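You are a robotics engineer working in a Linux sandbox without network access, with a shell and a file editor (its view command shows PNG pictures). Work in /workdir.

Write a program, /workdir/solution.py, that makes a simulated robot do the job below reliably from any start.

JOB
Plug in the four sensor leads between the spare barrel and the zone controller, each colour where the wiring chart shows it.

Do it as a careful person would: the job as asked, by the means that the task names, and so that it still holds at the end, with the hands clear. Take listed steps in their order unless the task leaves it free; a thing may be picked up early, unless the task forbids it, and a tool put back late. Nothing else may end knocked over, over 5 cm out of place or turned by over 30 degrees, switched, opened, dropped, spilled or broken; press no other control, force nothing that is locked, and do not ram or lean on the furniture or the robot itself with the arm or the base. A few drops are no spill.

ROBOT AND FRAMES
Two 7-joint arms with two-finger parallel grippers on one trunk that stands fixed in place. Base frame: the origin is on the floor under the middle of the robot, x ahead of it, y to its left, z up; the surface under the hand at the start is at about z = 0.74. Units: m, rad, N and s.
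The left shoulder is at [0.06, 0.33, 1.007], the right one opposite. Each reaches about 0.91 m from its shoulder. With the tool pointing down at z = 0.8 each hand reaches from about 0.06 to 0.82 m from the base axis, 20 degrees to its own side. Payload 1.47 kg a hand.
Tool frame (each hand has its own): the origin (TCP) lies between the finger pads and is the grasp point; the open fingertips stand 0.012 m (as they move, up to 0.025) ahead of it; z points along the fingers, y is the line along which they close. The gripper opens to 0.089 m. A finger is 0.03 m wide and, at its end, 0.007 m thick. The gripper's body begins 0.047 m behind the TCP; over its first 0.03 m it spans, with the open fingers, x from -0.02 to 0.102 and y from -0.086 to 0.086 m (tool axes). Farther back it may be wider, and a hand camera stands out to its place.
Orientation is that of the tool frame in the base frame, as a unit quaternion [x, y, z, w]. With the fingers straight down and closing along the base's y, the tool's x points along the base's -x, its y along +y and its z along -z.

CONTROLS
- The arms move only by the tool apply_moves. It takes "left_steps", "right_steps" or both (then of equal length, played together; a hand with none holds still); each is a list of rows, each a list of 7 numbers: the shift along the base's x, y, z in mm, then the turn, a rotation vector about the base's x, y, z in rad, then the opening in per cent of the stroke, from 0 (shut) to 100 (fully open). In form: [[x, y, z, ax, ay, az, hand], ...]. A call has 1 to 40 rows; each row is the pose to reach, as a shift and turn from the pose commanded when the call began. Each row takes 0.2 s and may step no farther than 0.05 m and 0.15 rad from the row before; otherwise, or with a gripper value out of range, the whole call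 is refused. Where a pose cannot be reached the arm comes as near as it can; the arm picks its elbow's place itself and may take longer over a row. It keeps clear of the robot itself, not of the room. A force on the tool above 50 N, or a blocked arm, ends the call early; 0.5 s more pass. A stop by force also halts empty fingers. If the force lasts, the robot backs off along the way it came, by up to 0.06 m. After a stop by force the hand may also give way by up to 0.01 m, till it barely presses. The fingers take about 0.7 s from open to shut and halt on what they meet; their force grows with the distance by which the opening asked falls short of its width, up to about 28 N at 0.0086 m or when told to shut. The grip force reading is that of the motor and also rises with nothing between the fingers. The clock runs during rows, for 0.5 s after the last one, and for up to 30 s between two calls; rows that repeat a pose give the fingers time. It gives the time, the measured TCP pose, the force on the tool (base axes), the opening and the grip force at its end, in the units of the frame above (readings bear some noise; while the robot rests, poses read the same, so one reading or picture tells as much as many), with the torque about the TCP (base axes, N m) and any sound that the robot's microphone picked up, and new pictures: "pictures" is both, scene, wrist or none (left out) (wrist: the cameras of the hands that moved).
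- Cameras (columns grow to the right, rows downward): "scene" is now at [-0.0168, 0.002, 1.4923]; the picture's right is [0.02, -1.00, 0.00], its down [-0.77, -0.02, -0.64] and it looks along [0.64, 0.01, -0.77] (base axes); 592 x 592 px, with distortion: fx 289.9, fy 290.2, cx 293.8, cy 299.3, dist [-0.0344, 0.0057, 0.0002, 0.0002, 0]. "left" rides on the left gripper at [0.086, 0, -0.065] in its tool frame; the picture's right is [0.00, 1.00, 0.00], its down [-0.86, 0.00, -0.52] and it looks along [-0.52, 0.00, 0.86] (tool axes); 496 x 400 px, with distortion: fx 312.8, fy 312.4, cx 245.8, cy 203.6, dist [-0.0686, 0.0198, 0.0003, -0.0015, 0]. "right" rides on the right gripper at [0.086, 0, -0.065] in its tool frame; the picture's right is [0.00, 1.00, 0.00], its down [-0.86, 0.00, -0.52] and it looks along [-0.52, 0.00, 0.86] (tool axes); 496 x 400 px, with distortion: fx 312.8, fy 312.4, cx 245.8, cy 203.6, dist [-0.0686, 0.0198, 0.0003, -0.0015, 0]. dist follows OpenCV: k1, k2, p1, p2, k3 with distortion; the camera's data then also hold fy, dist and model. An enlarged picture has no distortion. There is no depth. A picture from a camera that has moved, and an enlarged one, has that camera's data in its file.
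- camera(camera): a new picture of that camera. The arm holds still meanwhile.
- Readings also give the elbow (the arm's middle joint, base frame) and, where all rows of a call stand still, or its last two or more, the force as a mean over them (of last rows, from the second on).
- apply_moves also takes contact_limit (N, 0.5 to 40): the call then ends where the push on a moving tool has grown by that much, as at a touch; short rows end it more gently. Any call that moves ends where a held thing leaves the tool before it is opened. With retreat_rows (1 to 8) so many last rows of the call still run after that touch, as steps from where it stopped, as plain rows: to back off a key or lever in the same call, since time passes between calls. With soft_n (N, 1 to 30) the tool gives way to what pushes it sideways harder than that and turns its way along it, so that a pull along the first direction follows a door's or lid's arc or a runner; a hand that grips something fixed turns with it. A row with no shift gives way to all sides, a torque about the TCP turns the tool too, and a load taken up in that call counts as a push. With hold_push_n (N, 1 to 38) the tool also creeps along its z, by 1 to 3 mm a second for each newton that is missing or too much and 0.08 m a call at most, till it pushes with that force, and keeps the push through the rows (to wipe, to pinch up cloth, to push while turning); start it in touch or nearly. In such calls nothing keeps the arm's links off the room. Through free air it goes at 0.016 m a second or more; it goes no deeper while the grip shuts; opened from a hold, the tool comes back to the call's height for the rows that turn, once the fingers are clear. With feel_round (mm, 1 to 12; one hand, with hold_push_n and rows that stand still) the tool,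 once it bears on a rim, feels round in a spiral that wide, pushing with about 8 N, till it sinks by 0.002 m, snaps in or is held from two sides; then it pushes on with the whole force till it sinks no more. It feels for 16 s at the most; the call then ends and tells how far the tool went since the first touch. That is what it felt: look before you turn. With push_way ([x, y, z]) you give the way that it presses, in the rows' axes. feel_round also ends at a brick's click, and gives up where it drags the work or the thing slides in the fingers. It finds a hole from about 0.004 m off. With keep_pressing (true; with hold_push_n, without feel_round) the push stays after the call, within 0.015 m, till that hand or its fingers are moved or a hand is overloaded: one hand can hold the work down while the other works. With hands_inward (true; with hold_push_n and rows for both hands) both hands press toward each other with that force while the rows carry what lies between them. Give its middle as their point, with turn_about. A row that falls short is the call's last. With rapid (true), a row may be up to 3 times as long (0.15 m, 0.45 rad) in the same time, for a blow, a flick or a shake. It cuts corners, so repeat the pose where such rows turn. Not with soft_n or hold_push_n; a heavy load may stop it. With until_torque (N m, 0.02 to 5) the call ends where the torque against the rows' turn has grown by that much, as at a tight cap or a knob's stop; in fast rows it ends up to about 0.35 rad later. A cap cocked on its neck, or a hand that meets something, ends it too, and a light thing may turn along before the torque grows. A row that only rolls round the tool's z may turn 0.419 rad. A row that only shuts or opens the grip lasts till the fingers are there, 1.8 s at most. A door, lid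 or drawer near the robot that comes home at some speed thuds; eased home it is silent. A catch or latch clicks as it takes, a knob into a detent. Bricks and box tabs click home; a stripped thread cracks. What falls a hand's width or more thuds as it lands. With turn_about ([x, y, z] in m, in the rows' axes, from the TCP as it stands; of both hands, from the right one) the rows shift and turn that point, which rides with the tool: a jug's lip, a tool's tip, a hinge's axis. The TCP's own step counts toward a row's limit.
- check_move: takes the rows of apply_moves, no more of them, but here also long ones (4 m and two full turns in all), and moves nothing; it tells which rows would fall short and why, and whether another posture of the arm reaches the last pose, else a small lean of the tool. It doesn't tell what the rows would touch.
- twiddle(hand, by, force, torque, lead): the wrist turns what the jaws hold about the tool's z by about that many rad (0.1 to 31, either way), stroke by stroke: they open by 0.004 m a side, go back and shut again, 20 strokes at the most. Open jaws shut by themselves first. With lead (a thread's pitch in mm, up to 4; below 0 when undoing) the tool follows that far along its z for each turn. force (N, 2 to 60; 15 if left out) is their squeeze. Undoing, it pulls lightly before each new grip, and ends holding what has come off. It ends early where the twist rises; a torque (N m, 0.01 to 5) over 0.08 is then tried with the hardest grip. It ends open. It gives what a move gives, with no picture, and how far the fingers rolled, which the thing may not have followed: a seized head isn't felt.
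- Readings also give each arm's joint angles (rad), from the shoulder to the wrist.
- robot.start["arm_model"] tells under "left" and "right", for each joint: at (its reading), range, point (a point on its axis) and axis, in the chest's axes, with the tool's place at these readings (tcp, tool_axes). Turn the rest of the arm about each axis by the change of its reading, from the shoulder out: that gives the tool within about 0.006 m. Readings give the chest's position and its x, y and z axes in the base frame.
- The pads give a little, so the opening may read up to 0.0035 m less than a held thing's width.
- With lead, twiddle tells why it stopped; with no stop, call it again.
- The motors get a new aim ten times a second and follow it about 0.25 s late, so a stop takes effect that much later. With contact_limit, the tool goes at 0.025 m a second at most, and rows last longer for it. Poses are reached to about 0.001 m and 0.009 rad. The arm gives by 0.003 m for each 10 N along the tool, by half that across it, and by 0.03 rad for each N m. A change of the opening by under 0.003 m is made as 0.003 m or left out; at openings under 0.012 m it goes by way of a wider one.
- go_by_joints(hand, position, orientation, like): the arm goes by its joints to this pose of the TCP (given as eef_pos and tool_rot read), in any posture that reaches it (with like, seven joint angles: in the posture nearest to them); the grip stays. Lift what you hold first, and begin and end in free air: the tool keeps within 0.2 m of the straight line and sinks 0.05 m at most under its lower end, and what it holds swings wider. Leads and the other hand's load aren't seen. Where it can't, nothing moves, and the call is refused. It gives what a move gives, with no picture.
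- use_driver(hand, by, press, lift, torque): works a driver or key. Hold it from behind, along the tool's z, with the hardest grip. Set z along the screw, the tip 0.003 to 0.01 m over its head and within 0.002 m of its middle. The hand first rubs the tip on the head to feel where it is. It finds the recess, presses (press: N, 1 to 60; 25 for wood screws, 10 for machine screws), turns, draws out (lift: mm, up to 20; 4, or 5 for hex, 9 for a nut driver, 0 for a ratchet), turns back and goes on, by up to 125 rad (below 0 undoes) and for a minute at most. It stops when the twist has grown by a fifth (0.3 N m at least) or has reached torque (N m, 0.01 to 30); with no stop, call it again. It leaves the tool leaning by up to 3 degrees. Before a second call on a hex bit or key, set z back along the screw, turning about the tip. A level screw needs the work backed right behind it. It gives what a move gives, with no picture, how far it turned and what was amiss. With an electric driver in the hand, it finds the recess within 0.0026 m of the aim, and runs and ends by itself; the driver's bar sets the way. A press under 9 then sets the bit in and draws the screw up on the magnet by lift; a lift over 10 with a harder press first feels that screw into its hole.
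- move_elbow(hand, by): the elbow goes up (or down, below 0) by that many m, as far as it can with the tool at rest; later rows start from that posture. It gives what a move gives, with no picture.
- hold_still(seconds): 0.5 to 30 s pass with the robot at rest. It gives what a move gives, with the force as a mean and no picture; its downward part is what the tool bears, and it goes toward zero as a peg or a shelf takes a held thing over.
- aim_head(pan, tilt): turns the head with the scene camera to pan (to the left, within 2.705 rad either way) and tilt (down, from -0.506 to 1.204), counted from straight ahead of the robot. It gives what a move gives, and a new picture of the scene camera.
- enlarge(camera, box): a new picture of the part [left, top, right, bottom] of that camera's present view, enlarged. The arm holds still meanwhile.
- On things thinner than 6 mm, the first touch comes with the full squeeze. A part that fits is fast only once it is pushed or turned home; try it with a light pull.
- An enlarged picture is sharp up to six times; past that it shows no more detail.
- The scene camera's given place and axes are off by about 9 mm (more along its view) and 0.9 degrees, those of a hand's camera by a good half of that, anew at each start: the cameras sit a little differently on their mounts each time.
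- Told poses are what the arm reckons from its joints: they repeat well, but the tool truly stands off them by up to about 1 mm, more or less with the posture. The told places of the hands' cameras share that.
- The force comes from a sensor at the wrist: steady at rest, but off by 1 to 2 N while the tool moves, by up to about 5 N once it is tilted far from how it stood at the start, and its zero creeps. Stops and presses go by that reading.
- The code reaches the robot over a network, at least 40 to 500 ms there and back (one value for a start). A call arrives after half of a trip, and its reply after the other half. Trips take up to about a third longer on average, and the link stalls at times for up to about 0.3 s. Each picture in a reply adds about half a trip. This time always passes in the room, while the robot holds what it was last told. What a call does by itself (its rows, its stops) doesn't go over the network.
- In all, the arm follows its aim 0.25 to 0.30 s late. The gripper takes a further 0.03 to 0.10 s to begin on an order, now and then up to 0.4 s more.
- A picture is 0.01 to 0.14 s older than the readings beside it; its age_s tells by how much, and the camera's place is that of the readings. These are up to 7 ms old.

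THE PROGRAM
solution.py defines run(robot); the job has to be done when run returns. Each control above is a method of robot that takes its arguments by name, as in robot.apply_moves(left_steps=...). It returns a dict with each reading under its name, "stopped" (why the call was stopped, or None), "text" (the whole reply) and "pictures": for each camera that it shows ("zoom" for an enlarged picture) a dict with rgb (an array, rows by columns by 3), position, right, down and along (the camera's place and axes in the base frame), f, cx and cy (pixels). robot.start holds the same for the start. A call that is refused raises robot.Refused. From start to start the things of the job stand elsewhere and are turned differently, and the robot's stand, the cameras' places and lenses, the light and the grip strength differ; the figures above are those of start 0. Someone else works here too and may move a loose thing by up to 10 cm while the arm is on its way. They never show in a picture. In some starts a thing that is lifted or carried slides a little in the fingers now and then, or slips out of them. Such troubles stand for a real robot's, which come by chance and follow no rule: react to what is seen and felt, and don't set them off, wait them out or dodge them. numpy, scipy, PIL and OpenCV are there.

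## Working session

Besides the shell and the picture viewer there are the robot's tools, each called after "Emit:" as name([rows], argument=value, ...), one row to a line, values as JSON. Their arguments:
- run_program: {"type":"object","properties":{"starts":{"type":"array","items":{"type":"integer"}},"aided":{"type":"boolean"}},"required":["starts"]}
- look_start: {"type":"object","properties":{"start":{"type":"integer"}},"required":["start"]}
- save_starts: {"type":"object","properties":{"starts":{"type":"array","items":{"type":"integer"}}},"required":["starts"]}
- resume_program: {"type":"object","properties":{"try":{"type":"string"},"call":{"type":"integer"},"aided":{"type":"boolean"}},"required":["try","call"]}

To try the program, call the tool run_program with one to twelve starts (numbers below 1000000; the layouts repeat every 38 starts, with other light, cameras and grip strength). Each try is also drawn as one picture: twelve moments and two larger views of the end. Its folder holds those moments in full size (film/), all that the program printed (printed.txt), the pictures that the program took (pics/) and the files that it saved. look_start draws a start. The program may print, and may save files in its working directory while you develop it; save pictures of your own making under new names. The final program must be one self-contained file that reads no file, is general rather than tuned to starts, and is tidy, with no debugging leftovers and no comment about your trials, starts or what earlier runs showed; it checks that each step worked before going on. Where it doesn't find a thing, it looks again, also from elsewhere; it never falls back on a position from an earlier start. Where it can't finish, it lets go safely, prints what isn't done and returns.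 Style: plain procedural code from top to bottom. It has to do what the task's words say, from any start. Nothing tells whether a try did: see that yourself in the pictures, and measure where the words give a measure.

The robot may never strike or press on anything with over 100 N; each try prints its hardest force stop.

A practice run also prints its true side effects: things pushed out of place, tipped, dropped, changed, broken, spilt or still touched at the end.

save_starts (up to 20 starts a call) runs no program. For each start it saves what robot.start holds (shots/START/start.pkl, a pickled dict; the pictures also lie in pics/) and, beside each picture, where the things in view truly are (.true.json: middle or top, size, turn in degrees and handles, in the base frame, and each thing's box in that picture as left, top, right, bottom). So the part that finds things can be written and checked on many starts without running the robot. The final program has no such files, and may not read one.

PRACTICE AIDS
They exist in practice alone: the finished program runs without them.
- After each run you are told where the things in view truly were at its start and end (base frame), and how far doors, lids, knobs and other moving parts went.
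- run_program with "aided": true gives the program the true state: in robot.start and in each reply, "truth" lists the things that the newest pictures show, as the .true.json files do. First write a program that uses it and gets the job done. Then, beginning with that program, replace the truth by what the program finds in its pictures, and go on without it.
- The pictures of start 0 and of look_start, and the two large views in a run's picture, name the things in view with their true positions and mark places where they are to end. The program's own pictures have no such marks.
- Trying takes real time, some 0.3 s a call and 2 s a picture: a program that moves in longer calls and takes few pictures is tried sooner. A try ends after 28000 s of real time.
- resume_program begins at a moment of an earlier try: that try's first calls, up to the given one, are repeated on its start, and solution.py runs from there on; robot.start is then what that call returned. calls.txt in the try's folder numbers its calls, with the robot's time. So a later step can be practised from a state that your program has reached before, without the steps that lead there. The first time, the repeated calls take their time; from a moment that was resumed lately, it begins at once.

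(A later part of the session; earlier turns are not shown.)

Emit:
run_program(starts=[0,24,4,7,11,28,29,2,17,5], aided=true)

```text
start 0: the program ran to its end; ended at 1220 s after 474 calls; force stops 1, the hardest at 50 N; side effects: none; picture: runs/027_start0/film.png
truly, at the start (base frame, m): red sensor lead middle [0.45, 0.225, 0.743]; red sensor plug middle [0.425, 0.077, 0.746], turned 120.0 degrees; red sensor plug middle [0.469, 0.076, 0.746], turned 176.0 degrees; yellow sensor lead middle [0.432, -0.174, 0.743]; yellow sensor plug middle [0.428, -0.025, 0.746], turned 169.0 degrees; yellow sensor plug middle [0.472, -0.03, 0.746], turned 168.0 degrees; green sensor lead middle [0.64, 0.283, 0.743]; green sensor plug middle [0.595, 0.148, 0.746], turned 117.0 degrees; green sensor plug middle [0.635, 0.131, 0.746], turned 68.0 degrees; white sensor lead middle [0.569, -0.123, 0.743]; white sensor plug middle [0.512, 0.015, 0.746], turned -177.0 degrees; white sensor plug middle [0.555, 0.026, 0.746], turned 30.0 degrees
truly, at the end (base frame, m): red sensor lead middle [0.573, 0.088, 0.764]; red sensor plug middle [0.648, 0.292, 0.802], turned -93.0 degrees; red sensor plug middle [0.648, -0.117, 0.778], turned 90.0 degrees; yellow sensor lead middle [0.549, 0.09, 0.763]; yellow sensor plug middle [0.648, -0.06, 0.778], turned -90.0 degrees; yellow sensor plug middle [0.648, 0.226, 0.802], turned -81.0 degrees; green sensor lead middle [0.434, 0.251, 0.743]; green sensor plug middle [0.383, 0.116, 0.747], turned 134.0 degrees; green sensor plug middle [0.472, 0.094, 0.746], turned 5.0 degrees; white sensor lead middle [0.529, -0.042, 0.765]; white sensor plug middle [0.648, -0.176, 0.778], turned -86.0 degrees; white sensor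 plug middle [0.648, 0.094, 0.802], turned 89.0 degrees; brass die middle [0.51, -0.617, 0.848], turned -90.0 degrees; red scrap tray middle [0.475, -0.432, 0.755], turned -90.0 degrees; knurled die nut middle [0.51, -0.617, 0.811], turned -90.0 degrees; red tape gun middle [0.539, 0.662, 0.769], turned 5.0 degrees
Not done: the green lead isn't plugged into socket 3 of the barrel.
Not done: the green lead isn't plugged into socket D of the controller.
6 rC (look) (take) rL rC yC wL wC (look) (take) wC (look) (take) wL wL wL wC gR (low) gR gL gC (look) (take) gC (look) (take) gL 1218.9

start 24: the program ran to its end; ended at 650 s after 310 calls; force stops 0; side effects: none; picture: runs/027_start24/film.png
truly, at the start (base frame, m): red sensor lead middle [0.328, 0.262, 0.743]; red sensor plug middle [0.267, 0.127, 0.746], turned 151.0 degrees; red sensor plug middle [0.298, 0.117, 0.747], turned 174.0 degrees; yellow sensor lead middle [0.33, -0.235, 0.743]; yellow sensor plug middle [0.276, -0.096, 0.746], turned -170.0 degrees; yellow sensor plug middle [0.319, -0.086, 0.746], turned -169.0 degrees; green sensor lead middle [0.403, 0.118, 0.743]; green sensor plug middle [0.475, -0.013, 0.746], turned 156.0 degrees; green sensor plug middle [0.51, 0.014, 0.746], turned 90.0 degrees; white sensor lead middle [0.297, -0.15, 0.747]; white sensor plug middle [0.341, -0.013, 0.746], turned 143.0 degrees; white sensor plug middle [0.382, -0.029, 0.746], turned 5.0 degrees; empty spool middle [0.798, -0.268, 0.963], turned 93.0 degrees; red scrap tray middle [0.325, -0.431, 0.755], turned -90.0 degrees; empty spool middle [0.798, -0.169, 0.791], turned -90.0 degrees
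truly, at the end (base frame, m): red sensor lead middle [0.425, 0.089, 0.761]; red sensor plug middle [0.498, 0.292, 0.802], turned -90.0 degrees; red sensor plug middle [0.498, -0.117, 0.778], turned -95.0 degrees; yellow sensor lead middle [0.383, 0.077, 0.767]; yellow sensor plug middle [0.498, -0.059, 0.778], turned -88.0 degrees; yellow sensor plug middle [0.498, 0.227, 0.802], turned 84.0 degrees; green sensor lead middle [0.409, -0.035, 0.77]; green sensor plug middle [0.498, 0.16, 0.802], turned -91.0 degrees; green sensor plug middle [0.498, -0.233, 0.778], turned 96.0 degrees; white sensor lead middle [0.402, -0.03, 0.761]; white sensor plug middle [0.498, -0.176, 0.778], turned -89.0 degrees; white sensor plug middle [0.498, 0.095, 0.802], turned 89.0 degrees; brass die middle [0.36, -0.616, 0.848], turned -90.0 degrees; knurled die nut middle [0.36, -0.616, 0.811], turned -90.0 degrees; red scrap tray middle [0.325, -0.431, 0.755], turned -90.0 degrees; red tape gun middle [0.389, 0.662, 0.769], turned 5.0 degrees
8 wL wC rC gL gC yC 650.0

start 4: the program ran to its end; ended at 848 s after 344 calls; force stops 0; side effects: none; picture: runs/027_start4/film.png
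truly, at the start (base frame, m): red sensor lead middle [0.507, 0.225, 0.744]; red sensor plug middle [0.424, 0.099, 0.746], turned -21.0 degrees; red sensor plug middle [0.465, 0.083, 0.747], turned -171.0 degrees; yellow sensor lead middle [0.456, -0.248, 0.743]; yellow sensor plug middle [0.386, -0.116, 0.746], turned -164.0 degrees; yellow sensor plug middle [0.428, -0.101, 0.746], turned -165.0 degrees; green sensor lead middle [0.5, 0.216, 0.744]; green sensor plug middle [0.566, 0.082, 0.746], turned -146.0 degrees; green sensor plug middle [0.602, 0.107, 0.746], turned -146.0 degrees; white sensor lead middle [0.573, -0.213, 0.743]; white sensor plug middle [0.525, -0.072, 0.746], turned 180.0 degrees; white sensor plug middle [0.568, -0.064, 0.746], turned 27.0 degrees
truly, at the end (base frame, m): red sensor lead middle [0.583, 0.086, 0.777]; red sensor plug middle [0.648, 0.292, 0.802], turned 86.0 degrees; red sensor plug middle [0.648, -0.117, 0.778], turned 89.0 degrees; yellow sensor lead middle [0.539, 0.082, 0.768]; yellow sensor plug middle [0.648, -0.06, 0.778], turned -89.0 degrees; yellow sensor plug middle [0.648, 0.227, 0.802], turned 36.0 degrees; green sensor lead middle [0.57, -0.036, 0.762]; green sensor plug middle [0.648, 0.16, 0.802], turned -93.0 degrees; green sensor plug middle [0.648, -0.233, 0.778], turned 90.0 degrees; white sensor lead middle [0.531, -0.051, 0.765]; white sensor plug middle [0.648, -0.175, 0.778], turned -90.0 degrees; white sensor plug middle [0.648, 0.095, 0.802], turned 87.0 degrees; brass die middle [0.51, -0.616, 0.848], turned -90.0 degrees; red scrap tray middle [0.475, -0.431, 0.755], turned -90.0 degrees; knurled die nut middle [0.51, -0.616, 0.811], turned -90.0 degrees; red tape gun middle [0.539,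 0.662, 0.769], turned 5.0 degrees
8 gL gC (look) (take) gC x rC yC wL wC 847.2

start 7: the program ran to its end; ended at 1077 s after 389 calls; force stops 0; side effects: none; picture: runs/027_start7/film.png
truly, at the start (base frame, m): red sensor lead middle [0.252, 0.191, 0.743]; red sensor plug middle [0.262, 0.042, 0.746], turned 133.0 degrees; red sensor plug middle [0.305, 0.051, 0.746], turned -170.0 degrees; yellow sensor lead middle [0.322, -0.219, 0.744]; yellow sensor plug middle [0.271, -0.079, 0.746], turned -172.0 degrees; yellow sensor plug middle [0.313, -0.071, 0.746], turned -172.0 degrees; green sensor lead middle [0.503, 0.027, 0.743]; green sensor plug middle [0.454, -0.1, 0.746], turned 59.0 degrees; green sensor plug middle [0.49, -0.125, 0.746], turned 115.0 degrees; white sensor lead middle [0.337, -0.308, 0.743]; white sensor plug middle [0.355, -0.164, 0.747], turned -178.0 degrees; white sensor plug middle [0.399, -0.169, 0.746], turned -9.0 degrees; red scrap tray middle [0.325, -0.532, 0.755], turned -90.0 degrees; empty spool middle [0.798, -0.368, 0.963], turned 93.0 degrees
truly, at the end (base frame, m): red sensor lead middle [0.415, -0.013, 0.762]; red sensor plug middle [0.498, 0.192, 0.802], turned -91.0 degrees; red sensor plug middle [0.498, -0.218, 0.778], turned -104.0 degrees; yellow sensor lead middle [0.383, -0.024, 0.768]; yellow sensor plug middle [0.498, -0.16, 0.778], turned -89.0 degrees; yellow sensor plug middle [0.498, 0.126, 0.802], turned -81.0 degrees; green sensor lead middle [0.42, -0.142, 0.768]; green sensor plug middle [0.498, 0.06, 0.802], turned 93.0 degrees; green sensor plug middle [0.498, -0.334, 0.778], turned 90.0 degrees; white sensor lead middle [0.403, -0.148, 0.759]; white sensor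 plug middle [0.498, -0.276, 0.778], turned -86.0 degrees; white sensor plug middle [0.498, -0.006, 0.802], turned 89.0 degrees; red scrap tray middle [0.325, -0.532, 0.755], turned -90.0 degrees; red tape gun middle [0.389, 0.562, 0.769], turned 5.0 degrees; brass die middle [0.36, -0.717, 0.848], turned -90.0 degrees; knurled die nut middle [0.36, -0.717, 0.811], turned -90.0 degrees
8 wL wL wC gR gL gC (look) (take) gC (look) (take) gL gC rC yC 1076.2

start 11: the program ran to its end; ended at 940 s after 419 calls; force stops 4, the hardest at 74 N; side effects: none; picture: runs/027_start11/film.png
truly, at the start (base frame, m): red sensor lead middle [0.312, 0.24, 0.743]; red sensor plug middle [0.303, 0.091, 0.746], turned 126.0 degrees; red sensor plug middle [0.347, 0.095, 0.746], turned -178.0 degrees; yellow sensor lead middle [0.377, -0.267, 0.743]; yellow sensor plug middle [0.283, -0.151, 0.746], turned -153.0 degrees; yellow sensor plug middle [0.321, -0.129, 0.746], turned -154.0 degrees; green sensor lead middle [0.496, 0.169, 0.743]; green sensor plug middle [0.401, 0.054, 0.746], turned 136.0 degrees; green sensor plug middle [0.438, 0.032, 0.746], turned -10.0 degrees; white sensor lead middle [0.534, -0.143, 0.743]; white sensor plug middle [0.506, -0.02, 0.746], turned -151.0 degrees; white sensor plug middle [0.541, 0.006, 0.746], turned 47.0 degrees
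truly, at the end (base frame, m): red sensor lead middle [0.473, 0.062, 0.779]; red sensor plug middle [0.547, 0.242, 0.802], turned -85.0 degrees; red sensor plug middle [0.548, -0.167, 0.778], turned 90.0 degrees; yellow sensor lead middle [0.435, 0.041, 0.772]; yellow sensor plug middle [0.548, -0.11, 0.778], turned -89.0 degrees; yellow sensor plug middle [0.548, 0.177, 0.802], turned 96.0 degrees; green sensor lead middle [0.478, -0.087, 0.758]; green sensor plug middle [0.548, 0.11, 0.802], turned 99.0 degrees; green sensor plug middle [0.548, -0.283, 0.778], turned 91.0 degrees; white sensor lead middle [0.534, -0.143, 0.743]; white sensor plug middle [0.506, -0.02, 0.747], turned -152.0 degrees; white sensor plug middle [0.541, 0.006, 0.747], turned 48.0 degrees; red scrap tray middle [0.375, -0.481, 0.755], turned -90.0 degrees; brass die middle [0.41, -0.666, 0.848], turned -90.0 degrees; knurled die nut middle [0.41, -0.666, 0.811], turned -90.0 degrees; red tape gun middle [0.439, 0.612, 0.769], turned 5.0 degrees
Not done: the red lead isn't plugged into socket 1 of the barrel.
Not done: the white lead isn't plugged into socket 4 of the barrel.
Not done: the white lead isn't plugged into socket C of the controller.
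5 gC wL (look) (take) rC (look) (take) rL rC (look) (take) rL rC (look) (take) rL rC rR yC rL (take) rR (low) rL (take) rR rL (take) rR 939.4

start 28: the program ran to its end; ended at 1177 s after 498 calls; force stops 2, the hardest at 74 N; side effects: none; picture: runs/027_start28/film.png
truly, at the start (base frame, m): red sensor lead middle [0.43, 0.199, 0.743]; red sensor plug middle [0.413, 0.05, 0.746], turned 123.0 degrees; red sensor plug middle [0.457, 0.052, 0.746], turned 179.0 degrees; yellow sensor lead middle [0.415, -0.193, 0.743]; yellow sensor plug middle [0.365, -0.052, 0.746], turned -172.0 degrees; yellow sensor plug middle [0.408, -0.044, 0.746], turned -173.0 degrees; green sensor lead middle [0.627, 0.118, 0.743]; green sensor plug middle [0.612, -0.03, 0.746], turned 171.0 degrees; green sensor plug middle [0.656, -0.028, 0.746], turned 24.0 degrees; white sensor lead middle [0.582, -0.168, 0.743]; white sensor plug middle [0.481, -0.06, 0.746], turned -150.0 degrees; white sensor plug middle [0.515, -0.033, 0.746], turned -166.0 degrees; red scrap tray middle [0.475, -0.482, 0.755], turned -90.0 degrees
truly, at the end (base frame, m): red sensor lead middle [0.555, 0.037, 0.766]; red sensor plug middle [0.648, -0.168, 0.778], turned -91.0 degrees; red sensor plug middle [0.648, 0.242, 0.802], turned 91.0 degrees; yellow sensor lead middle [0.532, 0.03, 0.771]; yellow sensor plug middle [0.648, -0.11, 0.778], turned -89.0 degrees; yellow sensor plug middle [0.648, 0.176, 0.802], turned 89.0 degrees; green sensor lead middle [0.566, -0.091, 0.763]; green sensor plug middle [0.648, -0.283, 0.778], turned -91.0 degrees; green sensor plug middle [0.648, 0.11, 0.802], turned 90.0 degrees; white sensor lead middle [0.551, -0.096, 0.76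]; white sensor plug middle [0.648, -0.226, 0.778], turned -89.0 degrees; white sensor plug middle [0.648, 0.044, 0.802], turned -80.0 degrees; red scrap tray middle [0.475, -0.482, 0.755], turned -90.0 degrees; brass die middle [0.51, -0.667, 0.848], turned -90.0 degrees; knurled die nut middle [0.51, -0.667, 0.811], turned -90.0 degrees; red tape gun middle [0.539, 0.612, 0.769], turned 5.0 degrees
8 wC gR gL gL gC rC (look) (take) rL rC (look) (take) rL rL rC (look) (take) rC (look) (take) rC yC x 1176.2

start 29: the program ran to its end; ended at 1357 s after 471 calls; force stops 2, the hardest at 71 N; side effects: none; picture: runs/027_start29/film.png
truly, at the start (base frame, m): red sensor lead middle [0.381, 0.324, 0.743]; red sensor plug middle [0.397, 0.175, 0.746], turned 136.0 degrees; red sensor plug middle [0.44, 0.186, 0.746], turned -168.0 degrees; yellow sensor lead middle [0.471, -0.141, 0.743]; yellow sensor plug middle [0.382, -0.02, 0.746], turned -147.0 degrees; yellow sensor plug middle [0.42, -0.001, 0.746], turned 37.0 degrees; green sensor lead middle [0.633, 0.14, 0.743]; green sensor plug middle [0.589, -0.003, 0.746], turned 159.0 degrees; green sensor plug middle [0.632, -0.009, 0.746], turned 13.0 degrees; white sensor lead middle [0.417, -0.178, 0.744]; white sensor plug middle [0.496, -0.05, 0.747], turned -49.0 degrees; white sensor plug middle [0.53, -0.082, 0.747], turned 148.0 degrees; red scrap tray middle [0.475, -0.382, 0.755], turned -90.0 degrees
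truly, at the end (base frame, m): red sensor lead middle [0.564, 0.135, 0.781]; red sensor plug middle [0.648, 0.342, 0.802], turned -90.0 degrees; red sensor plug middle [0.648, -0.067, 0.778], turned -88.0 degrees; yellow sensor lead middle [0.529, 0.13, 0.776]; yellow sensor plug middle [0.648, -0.01, 0.778], turned -91.0 degrees; yellow sensor plug middle [0.648, 0.276, 0.802], turned 90.0 degrees; green sensor lead middle [0.412, -0.045, 0.745]; green sensor plug middle [0.427, -0.18, 0.747], turned -125.0 degrees; green sensor plug middle [0.523, -0.16, 0.747], turned 17.0 degrees; white sensor lead middle [0.521, 0.012, 0.76]; white sensor plug middle [0.648, 0.144, 0.802], turned -86.0 degrees; white sensor plug middle [0.648, -0.126, 0.778], turned 89.0 degrees; brass die middle [0.51, -0.567, 0.848], turned -90.0 degrees; knurled die nut middle [0.51, -0.567, 0.811], turned -90.0 degrees; red scrap tray middle [0.475, -0.382, 0.755], turned -90.0 degrees
Not done: the green lead isn't plugged into socket 3 of the barrel.
Not done: the green lead isn't plugged into socket D of the controller.
6 wL wC (look) (take) wC gR gL gC (look) (take) gC (look) (take) rC gL yL yC gL gC (look) (take) gC (look) (take) gL gL gC 1355.5

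start 2: the program ran to its end; ended at 792 s after 329 calls; force stops 0; side effects: none; picture: runs/027_start2/film.png
truly, at the start (base frame, m): red sensor lead middle [0.465, 0.255, 0.744]; red sensor plug middle [0.381, 0.132, 0.746], turned 156.0 degrees; red sensor plug middle [0.421, 0.112, 0.746], turned 148.0 degrees; yellow sensor lead middle [0.413, -0.303, 0.743]; yellow sensor plug middle [0.375, -0.158, 0.746], turned -177.0 degrees; yellow sensor plug middle [0.419, -0.154, 0.746], turned -178.0 degrees; green sensor lead middle [0.463, 0.161, 0.743]; green sensor plug middle [0.439, 0.011, 0.746], turned 166.0 degrees; green sensor plug middle [0.483, 0.016, 0.746], turned 3.0 degrees; white sensor lead middle [0.513, -0.319, 0.743]; white sensor plug middle [0.492, -0.198, 0.746], turned -153.0 degrees; white sensor plug middle [0.528, -0.173, 0.746], turned 49.0 degrees; red scrap tray middle [0.425, -0.482, 0.755], turned -90.0 degrees
truly, at the end (base frame, m): red sensor lead middle [0.517, 0.036, 0.768]; red sensor plug middle [0.598, 0.242, 0.802], turned 98.0 degrees; red sensor plug middle [0.598, -0.168, 0.778], turned 90.0 degrees; yellow sensor lead middle [0.483, 0.03, 0.769]; yellow sensor plug middle [0.598, -0.11, 0.778], turned -90.0 degrees; yellow sensor plug middle [0.598, 0.176, 0.802], turned -84.0 degrees; green sensor lead middle [0.504, -0.089, 0.761]; green sensor plug middle [0.598, -0.283, 0.778], turned -93.0 degrees; green sensor plug middle [0.598, 0.11, 0.802], turned -92.0 degrees; white sensor lead middle [0.495, -0.08, 0.787]; white sensor plug middle [0.598, -0.226, 0.778], turned 89.0 degrees; white sensor plug middle [0.598, 0.044, 0.802], turned 90.0 degrees; red scrap tray middle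 [0.425, -0.482, 0.755], turned -90.0 degrees; brass die middle [0.46, -0.667, 0.848], turned -90.0 degrees; knurled die nut middle [0.46, -0.667, 0.811], turned -90.0 degrees; red tape gun middle [0.489, 0.612, 0.769], turned 5.0 degrees
8 gL gC x rC yC wL wL wC 790.8

start 17: the program ran to its end; ended at 1340 s after 488 calls; force stops 0; side effects: none; picture: runs/027_start17/film.png
truly, at the start (base frame, m): red sensor lead middle [0.329, 0.261, 0.743]; red sensor plug middle [0.257, 0.127, 0.746], turned 120.0 degrees; red sensor plug middle [0.299, 0.117, 0.747], turned 169.0 degrees; yellow sensor lead middle [0.27, -0.261, 0.743]; yellow sensor plug middle [0.23, -0.116, 0.747], turned -114.0 degrees; yellow sensor plug middle [0.275, -0.112, 0.747], turned -110.0 degrees; green sensor lead middle [0.335, 0.269, 0.745]; green sensor plug middle [0.376, 0.126, 0.746], turned -155.0 degrees; green sensor plug middle [0.415, 0.143, 0.746], turned -160.0 degrees; white sensor lead middle [0.302, -0.089, 0.743]; white sensor plug middle [0.359, 0.048, 0.746], turned -18.0 degrees; white sensor plug middle [0.397, 0.025, 0.746], turned 26.0 degrees
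truly, at the end (base frame, m): red sensor lead middle [0.422, 0.087, 0.761]; red sensor plug middle [0.498, 0.292, 0.802], turned -91.0 degrees; red sensor plug middle [0.498, -0.117, 0.778], turned 93.0 degrees; yellow sensor lead middle [0.216, -0.332, 0.759]; yellow sensor plug middle [0.293, -0.212, 0.747], turned 0.0 degrees; yellow sensor plug middle [0.276, -0.242, 0.746], turned -99.0 degrees; green sensor lead middle [0.412, -0.042, 0.773]; green sensor plug middle [0.498, 0.16, 0.802], turned -91.0 degrees; green sensor plug middle [0.498, -0.234, 0.778], turned 90.0 degrees; white sensor lead middle [0.399, -0.032, 0.761]; white sensor plug middle [0.498, -0.176, 0.778], turned 77.0 degrees; white sensor plug middle [0.498, 0.094, 0.802], turned 89.0 degrees; brass die middle [0.36, -0.617, 0.848], turned -90.0 degrees; knurled die nut middle [0.36, -0.617, 0.811], turned -90.0 degrees; red scrap tray middle [0.325, -0.432, 0.755], turned -90.0 degrees; red tape gun middle [0.389, 0.662, 0.769], turned 5.0 degrees
Not done: the yellow lead isn't plugged into socket 2 of the barrel.
Not done: the yellow lead isn't plugged into socket A of the controller.
6 gL wL wC gL gL gC (low) (take) rC gC (look) (take) gL gC yL yC (look) (take) yL yL yL yL yL 1339.4

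start 5: the program ran to its end; ended at 880 s after 405 calls; force stops 0; side effects: none; picture: runs/027_start5/film.png
truly, at the start (base frame, m): red sensor lead middle [0.371, 0.204, 0.743]; red sensor plug middle [0.378, 0.055, 0.746], turned 151.0 degrees; red sensor plug middle [0.421, 0.063, 0.746], turned -172.0 degrees; yellow sensor lead middle [0.381, -0.192, 0.743]; yellow sensor plug middle [0.392, -0.043, 0.746], turned 164.0 degrees; yellow sensor plug middle [0.435, -0.052, 0.746], turned 163.0 degrees; green sensor lead middle [0.601, 0.259, 0.743]; green sensor plug middle [0.534, 0.125, 0.746], turned 150.0 degrees; green sensor plug middle [0.576, 0.112, 0.746], turned 4.0 degrees; white sensor lead middle [0.578, -0.175, 0.743]; white sensor plug middle [0.609, -0.029, 0.746], turned 149.0 degrees; white sensor plug middle [0.65, -0.044, 0.746], turned -4.0 degrees
truly, at the end (base frame, m): red sensor lead middle [0.59, 0.087, 0.756]; red sensor plug middle [0.648, 0.292, 0.802], turned -90.0 degrees; red sensor plug middle [0.648, -0.117, 0.778], turned -98.0 degrees; yellow sensor lead middle [0.534, 0.076, 0.767]; yellow sensor plug middle [0.648, -0.059, 0.778], turned -90.0 degrees; yellow sensor plug middle [0.648, 0.227, 0.802], turned 79.0 degrees; green sensor lead middle [0.562, -0.034, 0.769]; green sensor plug middle [0.648, 0.16, 0.802], turned -91.0 degrees; green sensor plug middle [0.648, -0.233, 0.778], turned 91.0 degrees; white sensor lead middle [0.559, -0.043, 0.759]; white sensor plug middle [0.648, -0.176, 0.778], turned -85.0 degrees; white sensor plug middle [0.648, 0.095, 0.802], turned 89.0 degrees; brass die middle [0.51, -0.616, 0.848], turned -90.0 degrees; red scrap tray middle [0.475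, -0.431, 0.755], turned -90.0 degrees; knurled die nut middle [0.51, -0.616, 0.811], turned -90.0 degrees; red tape gun middle [0.539, 0.662, 0.769], turned 5.0 degrees
8 wL wC (look) (take) wC gL (look) (take) gL rC gL (low) (take) gL (low) (take) gL gC (look) (take) gC (look) (take) gC yC 879.8
```

```bash
cd /workdir && cat src/p4_leads.py src/p5_move.py
```

```text
# ---------------------------------------------------------------- leads on the bench
# A plug's frame: origin in the middle of its coloured body, x toward the pin.

HUES = {"red": (8, 30, 0.25, 0.8), "yellow": (76, 24, 0.45, 1.0), "green": (140, 35, 0.2, 0.6)}
CELL = 0.001


def patch(xs, ys):
    """Points at plug height, given in millimetres."""
    return np.array([[x / 1000, y / 1000, PLUG_Z] for x in xs for y in ys])


def colour_layers(tint, contrast):
    """How much each cell looks like each lead, from its log colour against the whole bench and against the bench around it."""
    a, b = tint[..., 0] - tint[..., 1], tint[..., 1] - tint[..., 2]
    strength, hue = np.hypot(a, b), np.degrees(np.arctan2(b, a))
    layers = {name: np.clip((strength - low) / (high - low), 0, 1) * (abs(wrap(hue - middle)) < width)
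              for name, (middle, width, low, high) in HUES.items()}
    pale = np.minimum((contrast[..., 0] - 0.15) / 0.3, (contrast[..., 0] - contrast[..., 2] - 0.08) / 0.12)
    layers["white"] = np.clip(pale, 0, 1) * np.clip((0.7 - strength) / 0.15, 0, 1) * (b > -0.05)
    return {name: ndimage.grey_opening(layer.astype(np.float32), (2, 2)) for name, layer in layers.items()}


def disc(diameter):
    return cv2.getStructuringElement(cv2.MORPH_ELLIPSE, (diameter, diameter))


def in_frame(points, pose):
    """Level coordinates of points as seen from a pose: ahead, and to the left."""
    offset = np.asarray(points)[..., :2] - pose[:2]
    return offset @ unit(pose[2])[:2], offset @ unit(pose[2] + 90)[:2]


def with_taken(bench):
    """The map with a layer for where anything lies."""
    return dict(bench, taken=np.float32(np.any([bench["other"]] + [bench[colour] > 0.4 for colour in COLOURS], 0)))


def bench_map(views, low, high):
    """The bench between two corners as seen from straight above, with one layer for each lead."""
    x, y = np.meshgrid(np.arange(low[0], high[0], CELL), np.arange(low[1], high[1], CELL), indexing="ij")
    points = np.stack([x, y, np.full_like(x, PLUG_Z)], -1)
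    tint, margin, blue = np.zeros(points.shape, np.float32), np.zeros(x.shape), np.zeros(x.shape, bool)
    for view in views:
        pixels = project(view, points).astype(np.float32)
        inside = np.minimum(pixels, np.array(view["rgb"].shape[1::-1]) - 1 - pixels).min(-1)
        rgb = cv2.remap(blur(view["rgb"], 0.6), pixels, None, cv2.INTER_LINEAR)
        bare = view["rgb"][is_blue(view["rgb"])]
        if len(bare) > 500:
            best = inside > margin
            tint[best] = np.log((rgb[best] + 6) / (np.median(bare, 0) + 6))
            margin[best], blue[best] = inside[best], is_blue(rgb)[best]
    unseen = margin <= 0
    hidden = unseen | (x < station["edge"] - 0.008)
    for fixture, pose in fixtures.items():
        ahead, left = in_frame(points, pose)
        hidden |= (ahead > FOOT[fixture] - 0.006) & (abs(left) < HALF_WIDTH[fixture] + 0.018)
    tint[hidden] = 0
    around = cv2.medianBlur(np.clip(128 + 60 * tint, 0, 255).astype(np.uint8), 49)
    contrast = np.where(hidden[..., None], 0, tint - (around.astype(np.float32) - 128) / 60)
    layers = colour_layers(tint, contrast)
    foreign = ~blue & ~hidden & (x > station["edge"] + 0.006)
    other = cv2.dilate(cv2.morphologyEx(np.uint8(foreign | unseen), cv2.MORPH_OPEN, disc(41)) & foreign, disc(5)) > 0
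    layers["white"][cv2.dilate(np.uint8(other), disc(31)) > 0] = 0
    layers["yellow"][y > station["end"] - 0.01] = 0
    other &= y < station["end"] - 0.02
    for layer in layers.values():
        bulky = cv2.dilate(cv2.morphologyEx(np.uint8((layer > 0.3) | unseen), cv2.MORPH_OPEN, disc(37)), disc(15)) > 0
        layer[bulky] = 0
    return with_taken({"low": np.array(low[:2]), "points": points, "other": other, "tint": tint,
                       "dark": np.clip((-contrast.max(-1) - 0.2) / 0.5, 0, 1), **layers})


def cells(bench, points):
    """Where points lie in a map, as (column, row)."""
    return ((np.asarray(points)[..., :2] - bench["low"]) / CELL)[..., ::-1]


def layer_at(bench, layer, points, poses):
    """Mean of a map's layer over a patch of points, for each of the patch's poses."""
    return sample(layer, cells(bench, place(points, poses))).mean(-1)


def find_plugs(bench, colour):
    """Plugs of one colour in a map, the clearest first: each as [x, y, heading]."""
    body, dark, thick = blur(bench[colour], 1.5), blur(bench["dark"], 1.0), blur(bench[colour], 3.5)
    parts = ((body, patch(range(-12, 13, 3), (-4.5, 0, 4.5)), 1.0),
             (body, patch(range(-12, 13, 4), (-10, 10)), -0.5),
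             (body, patch((-18, 18), (-5, -3, 3, 5)), -0.4),
             (dark, patch((-22, -20, -18), (0,)), 0.5))
    found = []
    while thick.max() > 0.72 and len(found) < 12:
        row, column = np.unravel_index(thick.argmax(), thick.shape)
        cv2.circle(thick, (int(column), int(row)), 9, 0, -1)
        pose = [*bench["points"][row, column, :2], 0.0]
        for spans, steps in (((0.009, 0.009, 180), (0.003, 0.003, 12)), ((0.003, 0.003, 12), (0.001, 0.001, 3)),
                             ((0.001, 0.001, 3), (0.0005, 0.0005, 1))):
            poses = grid(pose, spans, steps)
            scores = sum(weight * layer_at(bench, layer, points, poses) for layer, points, weight in parts)
            pose = poses[scores.argmax()]
        found.append((scores.max(), pose))
    plugs = []
    for score, pose in sorted(found, key=lambda item: -item[0]):
        if score > 0.8 and all(np.linalg.norm(pose[:2] - other[:2]) > 0.012 for other in plugs):
            plugs.append(pose)
    return np.array(plugs).reshape(-1, 3)


def find_cable(bench, colour):
    """Poses along the middle of a lead's cable, every few millimetres; each heads one way or the other along it."""
    soft = blur(bench[colour], 2.0)
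    slope_x, slope_y = np.gradient(soft)
    across = 0.5 * np.arctan2(blur(2 * slope_x * slope_y, 5.0), blur(slope_x ** 2 - slope_y ** 2, 5.0))
    seen = soft > 0.25
    poses = np.c_[bench["points"][seen][:, :2], np.degrees(across[seen]) + 90]
    middle, left, right, far = [layer_at(bench, soft, patch(xs, ys), poses) for xs, ys in (
        ((0,), (0,)), ((0,), (1,)), ((0,), (-1,)), ((-3, 3), (-6, 6)))]
    line = layer_at(bench, soft, patch(range(-9, 10, 3), (0,)), poses)
    poses = poses[(middle >= left) & (middle >= right) & (far < 0.4 * middle) & (line > 0.2)]
    return poses[np.unique(np.floor(poses[:, :2] / 0.004), axis=0, return_index=True)[1]]


def trace(cable, starts):
    """How far each pose of a cable is from the nearest of the starts, along the cable."""
    points = np.r_[starts[:, :2], cable[:, :2]]
    gaps = np.linalg.norm(points[:, None] - points, axis=2)
    return dijkstra(gaps + 4 * np.maximum(gaps - 0.016, 0) + 1e-6, indices=range(len(starts)), min_only=True)[len(starts):]


def crossings(bench, upper, lower):
    """In how many places the one lead lies on top of the other, which shows on both sides of it."""
    below = blur(bench[lower], 0.8)
    found = (blur(bench[upper], 0.8) > 0.6) & (below < 0.25) & (cv2.dilate(below, disc(21)) > 0.5)
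    poses = bench["points"][found][:, None] * [1, 1, 0] + grid((0, 0, 90), (0, 0, 90), (1, 1, 10))
    sides = [[layer_at(bench, below, patch(side * np.array(xs), (0,)), poses) for side in (1, -1)] for xs in ((5, 7, 9), (10, 13, 16))]
    broken = layer_at(bench, below, patch((0,), range(-6, 7)), poses) < 0.1
    found[found] = ((np.min(sides, 1).max(0) > 0.5) & broken).any(1)
    return cv2.connectedComponents(cv2.dilate(np.uint8(found), disc(9)))[0] - 1


# ---------------------------------------------------------------- moving and looking

FIXTURES = {"left": "barrel", "right": "controller"}     # which hand serves which
SIDE = {"left": 1.0, "right": -1.0}
arms = {}        # for each hand: the commanded pose [x, y, z, yaw, lean], rotation and grip, and its camera's error
head = {}        # the head camera's error, and a wide picture from where it now looks
latest = {}      # the last readings
snaps = []       # times at which a plug was heard to snap in


def tool_rotation(yaw, lean):
    """Fingers down, camera behind as seen along yaw; lean tips the fingers forward (degrees)."""
    return Rotation.from_euler("ZY", [yaw, 180.0 - lean], degrees=True)


def measured_pose(hand):
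    yaw, pitch, _ = (Rotation.from_quat(latest[hand + "_tool_rot"]) * tool_rotation(0, 0).inv()).as_euler("ZYX", degrees=True)
    return np.r_[latest[hand + "_eef_pos"], arms[hand]["pose"][3] + wrap(yaw - arms[hand]["pose"][3]), -pitch]


def take_readings(hand):
    """Goes on from where the hand is measured to be, as the robot does after a stop."""
    arms[hand].update(pose=measured_pose(hand), rotation=Rotation.from_quat(latest[hand + "_tool_rot"]))


def rows_along(hand, poses):
    arm = arms[hand]
    return [[*(1000 * (pose[:3] - arm["pose"][:3])).tolist(),
             *(tool_rotation(*pose[3:]) * arm["rotation"].inv()).as_rotvec().tolist(), float(arm["grip"])] for pose in poses]


def apply_moves(robot, **arguments):
    latest.update(robot.apply_moves(**arguments))
    if "snap" in latest["text"].partition("heard:")[2]:
        snaps.append(latest["time"])


def move_hands(robot, goals, step=0.035, settle=0, pushing=False, **options):
    """Moves hands in straight lines to their goals, each [x, y, z, yaw, lean]. Tells whether the move ran to its end."""
    starts = np.array([arms[hand]["pose"] for hand in goals])
    ways = np.array(list(goals.values())) - starts
    count = int(max(np.linalg.norm(ways[:, :3], axis=1).max() / step, np.linalg.norm(ways[:, 3:], axis=1).max() / 7.0)) + 1
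    shares = np.r_[np.linspace(0, 1, count + 1)[1:], np.ones(settle)]
    for part in np.array_split(shares, max(len(shares) // 40, int(abs(ways[:, 3]).max() // 160)) + 1):
        paths = {hand: start + np.outer(part, way) for hand, start, way in zip(goals, starts, ways)}
        apply_moves(robot, **{hand + "_steps": rows_along(hand, path) for hand, path in paths.items()}, **options)
        cut_short = bool(latest["stopped"]) or "out of reach" in latest["text"]
        for hand, path in paths.items():
            arms[hand].update(pose=path[-1], rotation=tool_rotation(*path[-1, 3:]))
            if cut_short or (not pushing and np.linalg.norm(latest[hand + "_eef_pos"] - path[-1, :3]) > 0.002):
                take_readings(hand)
        if cut_short:
            return False
    return True


def move(robot, hand, position=None, yaw=None, lean=None, grip=None, **options):
    """Moves one hand; what isn't given stays."""
    arm = arms[hand]
    arm["grip"] = arm["grip"] if grip is None else grip
    goal = [old if new is None else new for old, new in zip((arm["pose"][:3], *arm["pose"][3:]), (position, yaw, lean))]
    return move_hands(robot, {hand: np.hstack(goal)}, **options)


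def hand_view(robot, hand):
    return corrected(robot.camera(camera=hand)["pictures"][hand], arms[hand]["error"])


def park(robot, hands=tuple(SIDE)):
    """Takes the hands up and aside, out of the head camera's way."""
    spots = {hand: np.array([0.30, 0.46 * SIDE[hand], BENCH_Z + 0.31, 0, 0]) for hand in hands}
    away = {hand: spot for hand, spot in spots.items() if np.linalg.norm(arms[hand]["pose"][:3] - spot[:3]) > 0.005}
    if not away:
        return
    move_hands(robot, {hand: np.r_[0.75 * arms[hand]["pose"][:2] + 0.25 * spot[:2], max(arms[hand]["pose"][2], BENCH_Z + 0.19),
                                   arms[hand]["pose"][3:]] for hand, spot in away.items()})
    move_hands(robot, away)
    for hand, spot in away.items():
        joints = np.array(latest[hand + "_joint angles"])
        usual = arms[hand].setdefault("parked", joints)
        if np.linalg.norm(arms[hand]["pose"][:3] - spot[:3]) > 0.005 or abs(joints - usual).max() > 0.25:
            move(robot, hand, [*arms[hand]["pose"][:2], spot[2]])
            try:
                latest.update(robot.go_by_joints(hand=hand, position=spot[:3].tolist(), like=usual.tolist(),
                                                 orientation=tool_rotation(0, 0).as_quat().tolist()))
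            except robot.Refused:
                move_hands(robot, {hand: spot})
            else:
                arms[hand]["pose"] = spot
                take_readings(hand)


def calibrate(robot, hand, position):
    """Finds how the hand's camera truly sits, from its open fingers against the bench."""
    move(robot, hand, position, yaw=0.0, lean=0.0, grip=100, settle=4)
    view = robot.camera(camera=hand)["pictures"][hand]
    to_tool = Rotation.from_quat(latest[hand + "_tool_rot"]).inv()
    right, down, along = to_tool.apply(axes_of(view))
    arms[hand]["error"], clearness = fit_mount(
        dict(view, position=to_tool.apply(view["position"] - latest[hand + "_eef_pos"]), right=right, down=down, along=along))
    return clearness


def head_zoom(robot, wide, points):
    """An enlarged picture of the head camera that takes in these points."""
    pixels = np.clip(project(wide, points), 0, np.array(wide["rgb"].shape[1::-1]) - 1)
    box = [int(v) for v in (*pixels.min(0), *pixels.max(0))]
    return corrected(robot.enlarge(camera="scene", box=box)["pictures"]["zoom"], head["error"])


def find_station(robot):
    """Finds the barrel and the controller, sets the cameras right and reads the chart. Tells whether all that worked."""
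    for pan, tilt in ((0.0, 0.95), (0.2, 0.85), (-0.2, 0.85)):
        park(robot)
        wide = robot.aim_head(pan=pan, tilt=tilt)["pictures"]["scene"]
        rough = {fixture: find_fixture(wide, fixture) for fixture in SOCKETS}
        if min(match for _, match in rough.values()) < 0.6:
            continue
        fixtures.clear()
        for hand, fixture in FIXTURES.items():
            pose = rough[fixture][0]
            for ahead, left in ((-0.24, 0.0), (-0.20, -0.08 * SIDE[hand]), (-0.27, -0.04 * SIDE[hand])):
                if calibrate(robot, hand, place([[ahead, left, BENCH_Z + 0.09]], pose)[0]) > 0.35:
                    break
            for ahead, height in ((-0.107, 0.158), (-0.125, 0.15), (-0.09, 0.17)):
                move(robot, hand, place([[ahead, 0, BENCH_Z + height]], pose)[0], lean=20.0, settle=4)
                exact, match = find_sockets(hand_view(robot, hand), fixture, pose)
                if match > 0.55:
                    fixtures[fixture] = exact
                    break
            park(robot)
        if len(fixtures) < 2:
            continue
        told, true = [np.array([[*poses[fixture][:2], BENCH_Z + 0.09] for fixture in SOCKETS])
                      for poses in ({name: pose for name, (pose, _) in rough.items()}, fixtures)]
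        head["error"] = least_squares(lambda e: np.r_[(project(corrected(wide, e), true) - project(wide, told)).ravel(),
                                                      e / ([0.005] * 3 + [0.01] * 3)], np.zeros(6), x_scale=0.01).x
        head["wide"] = corrected(wide, head["error"])
        station.update(edge=find_edge(head["wide"], fixtures["controller"]), end=find_end(head["wide"], fixtures["barrel"]))
        chart = np.r_[true.mean(0)[:2], BENCH_Z + 0.24] + 0.19 * unit(fixtures["controller"][2])
        station["wiring"] = read_chart(head_zoom(robot, head["wide"], chart + [[0, y, z] for y in (-0.28, 0.28) for z in (-0.2, 0.2)]), chart)
        if station["wiring"]:
            return True
    return False
```

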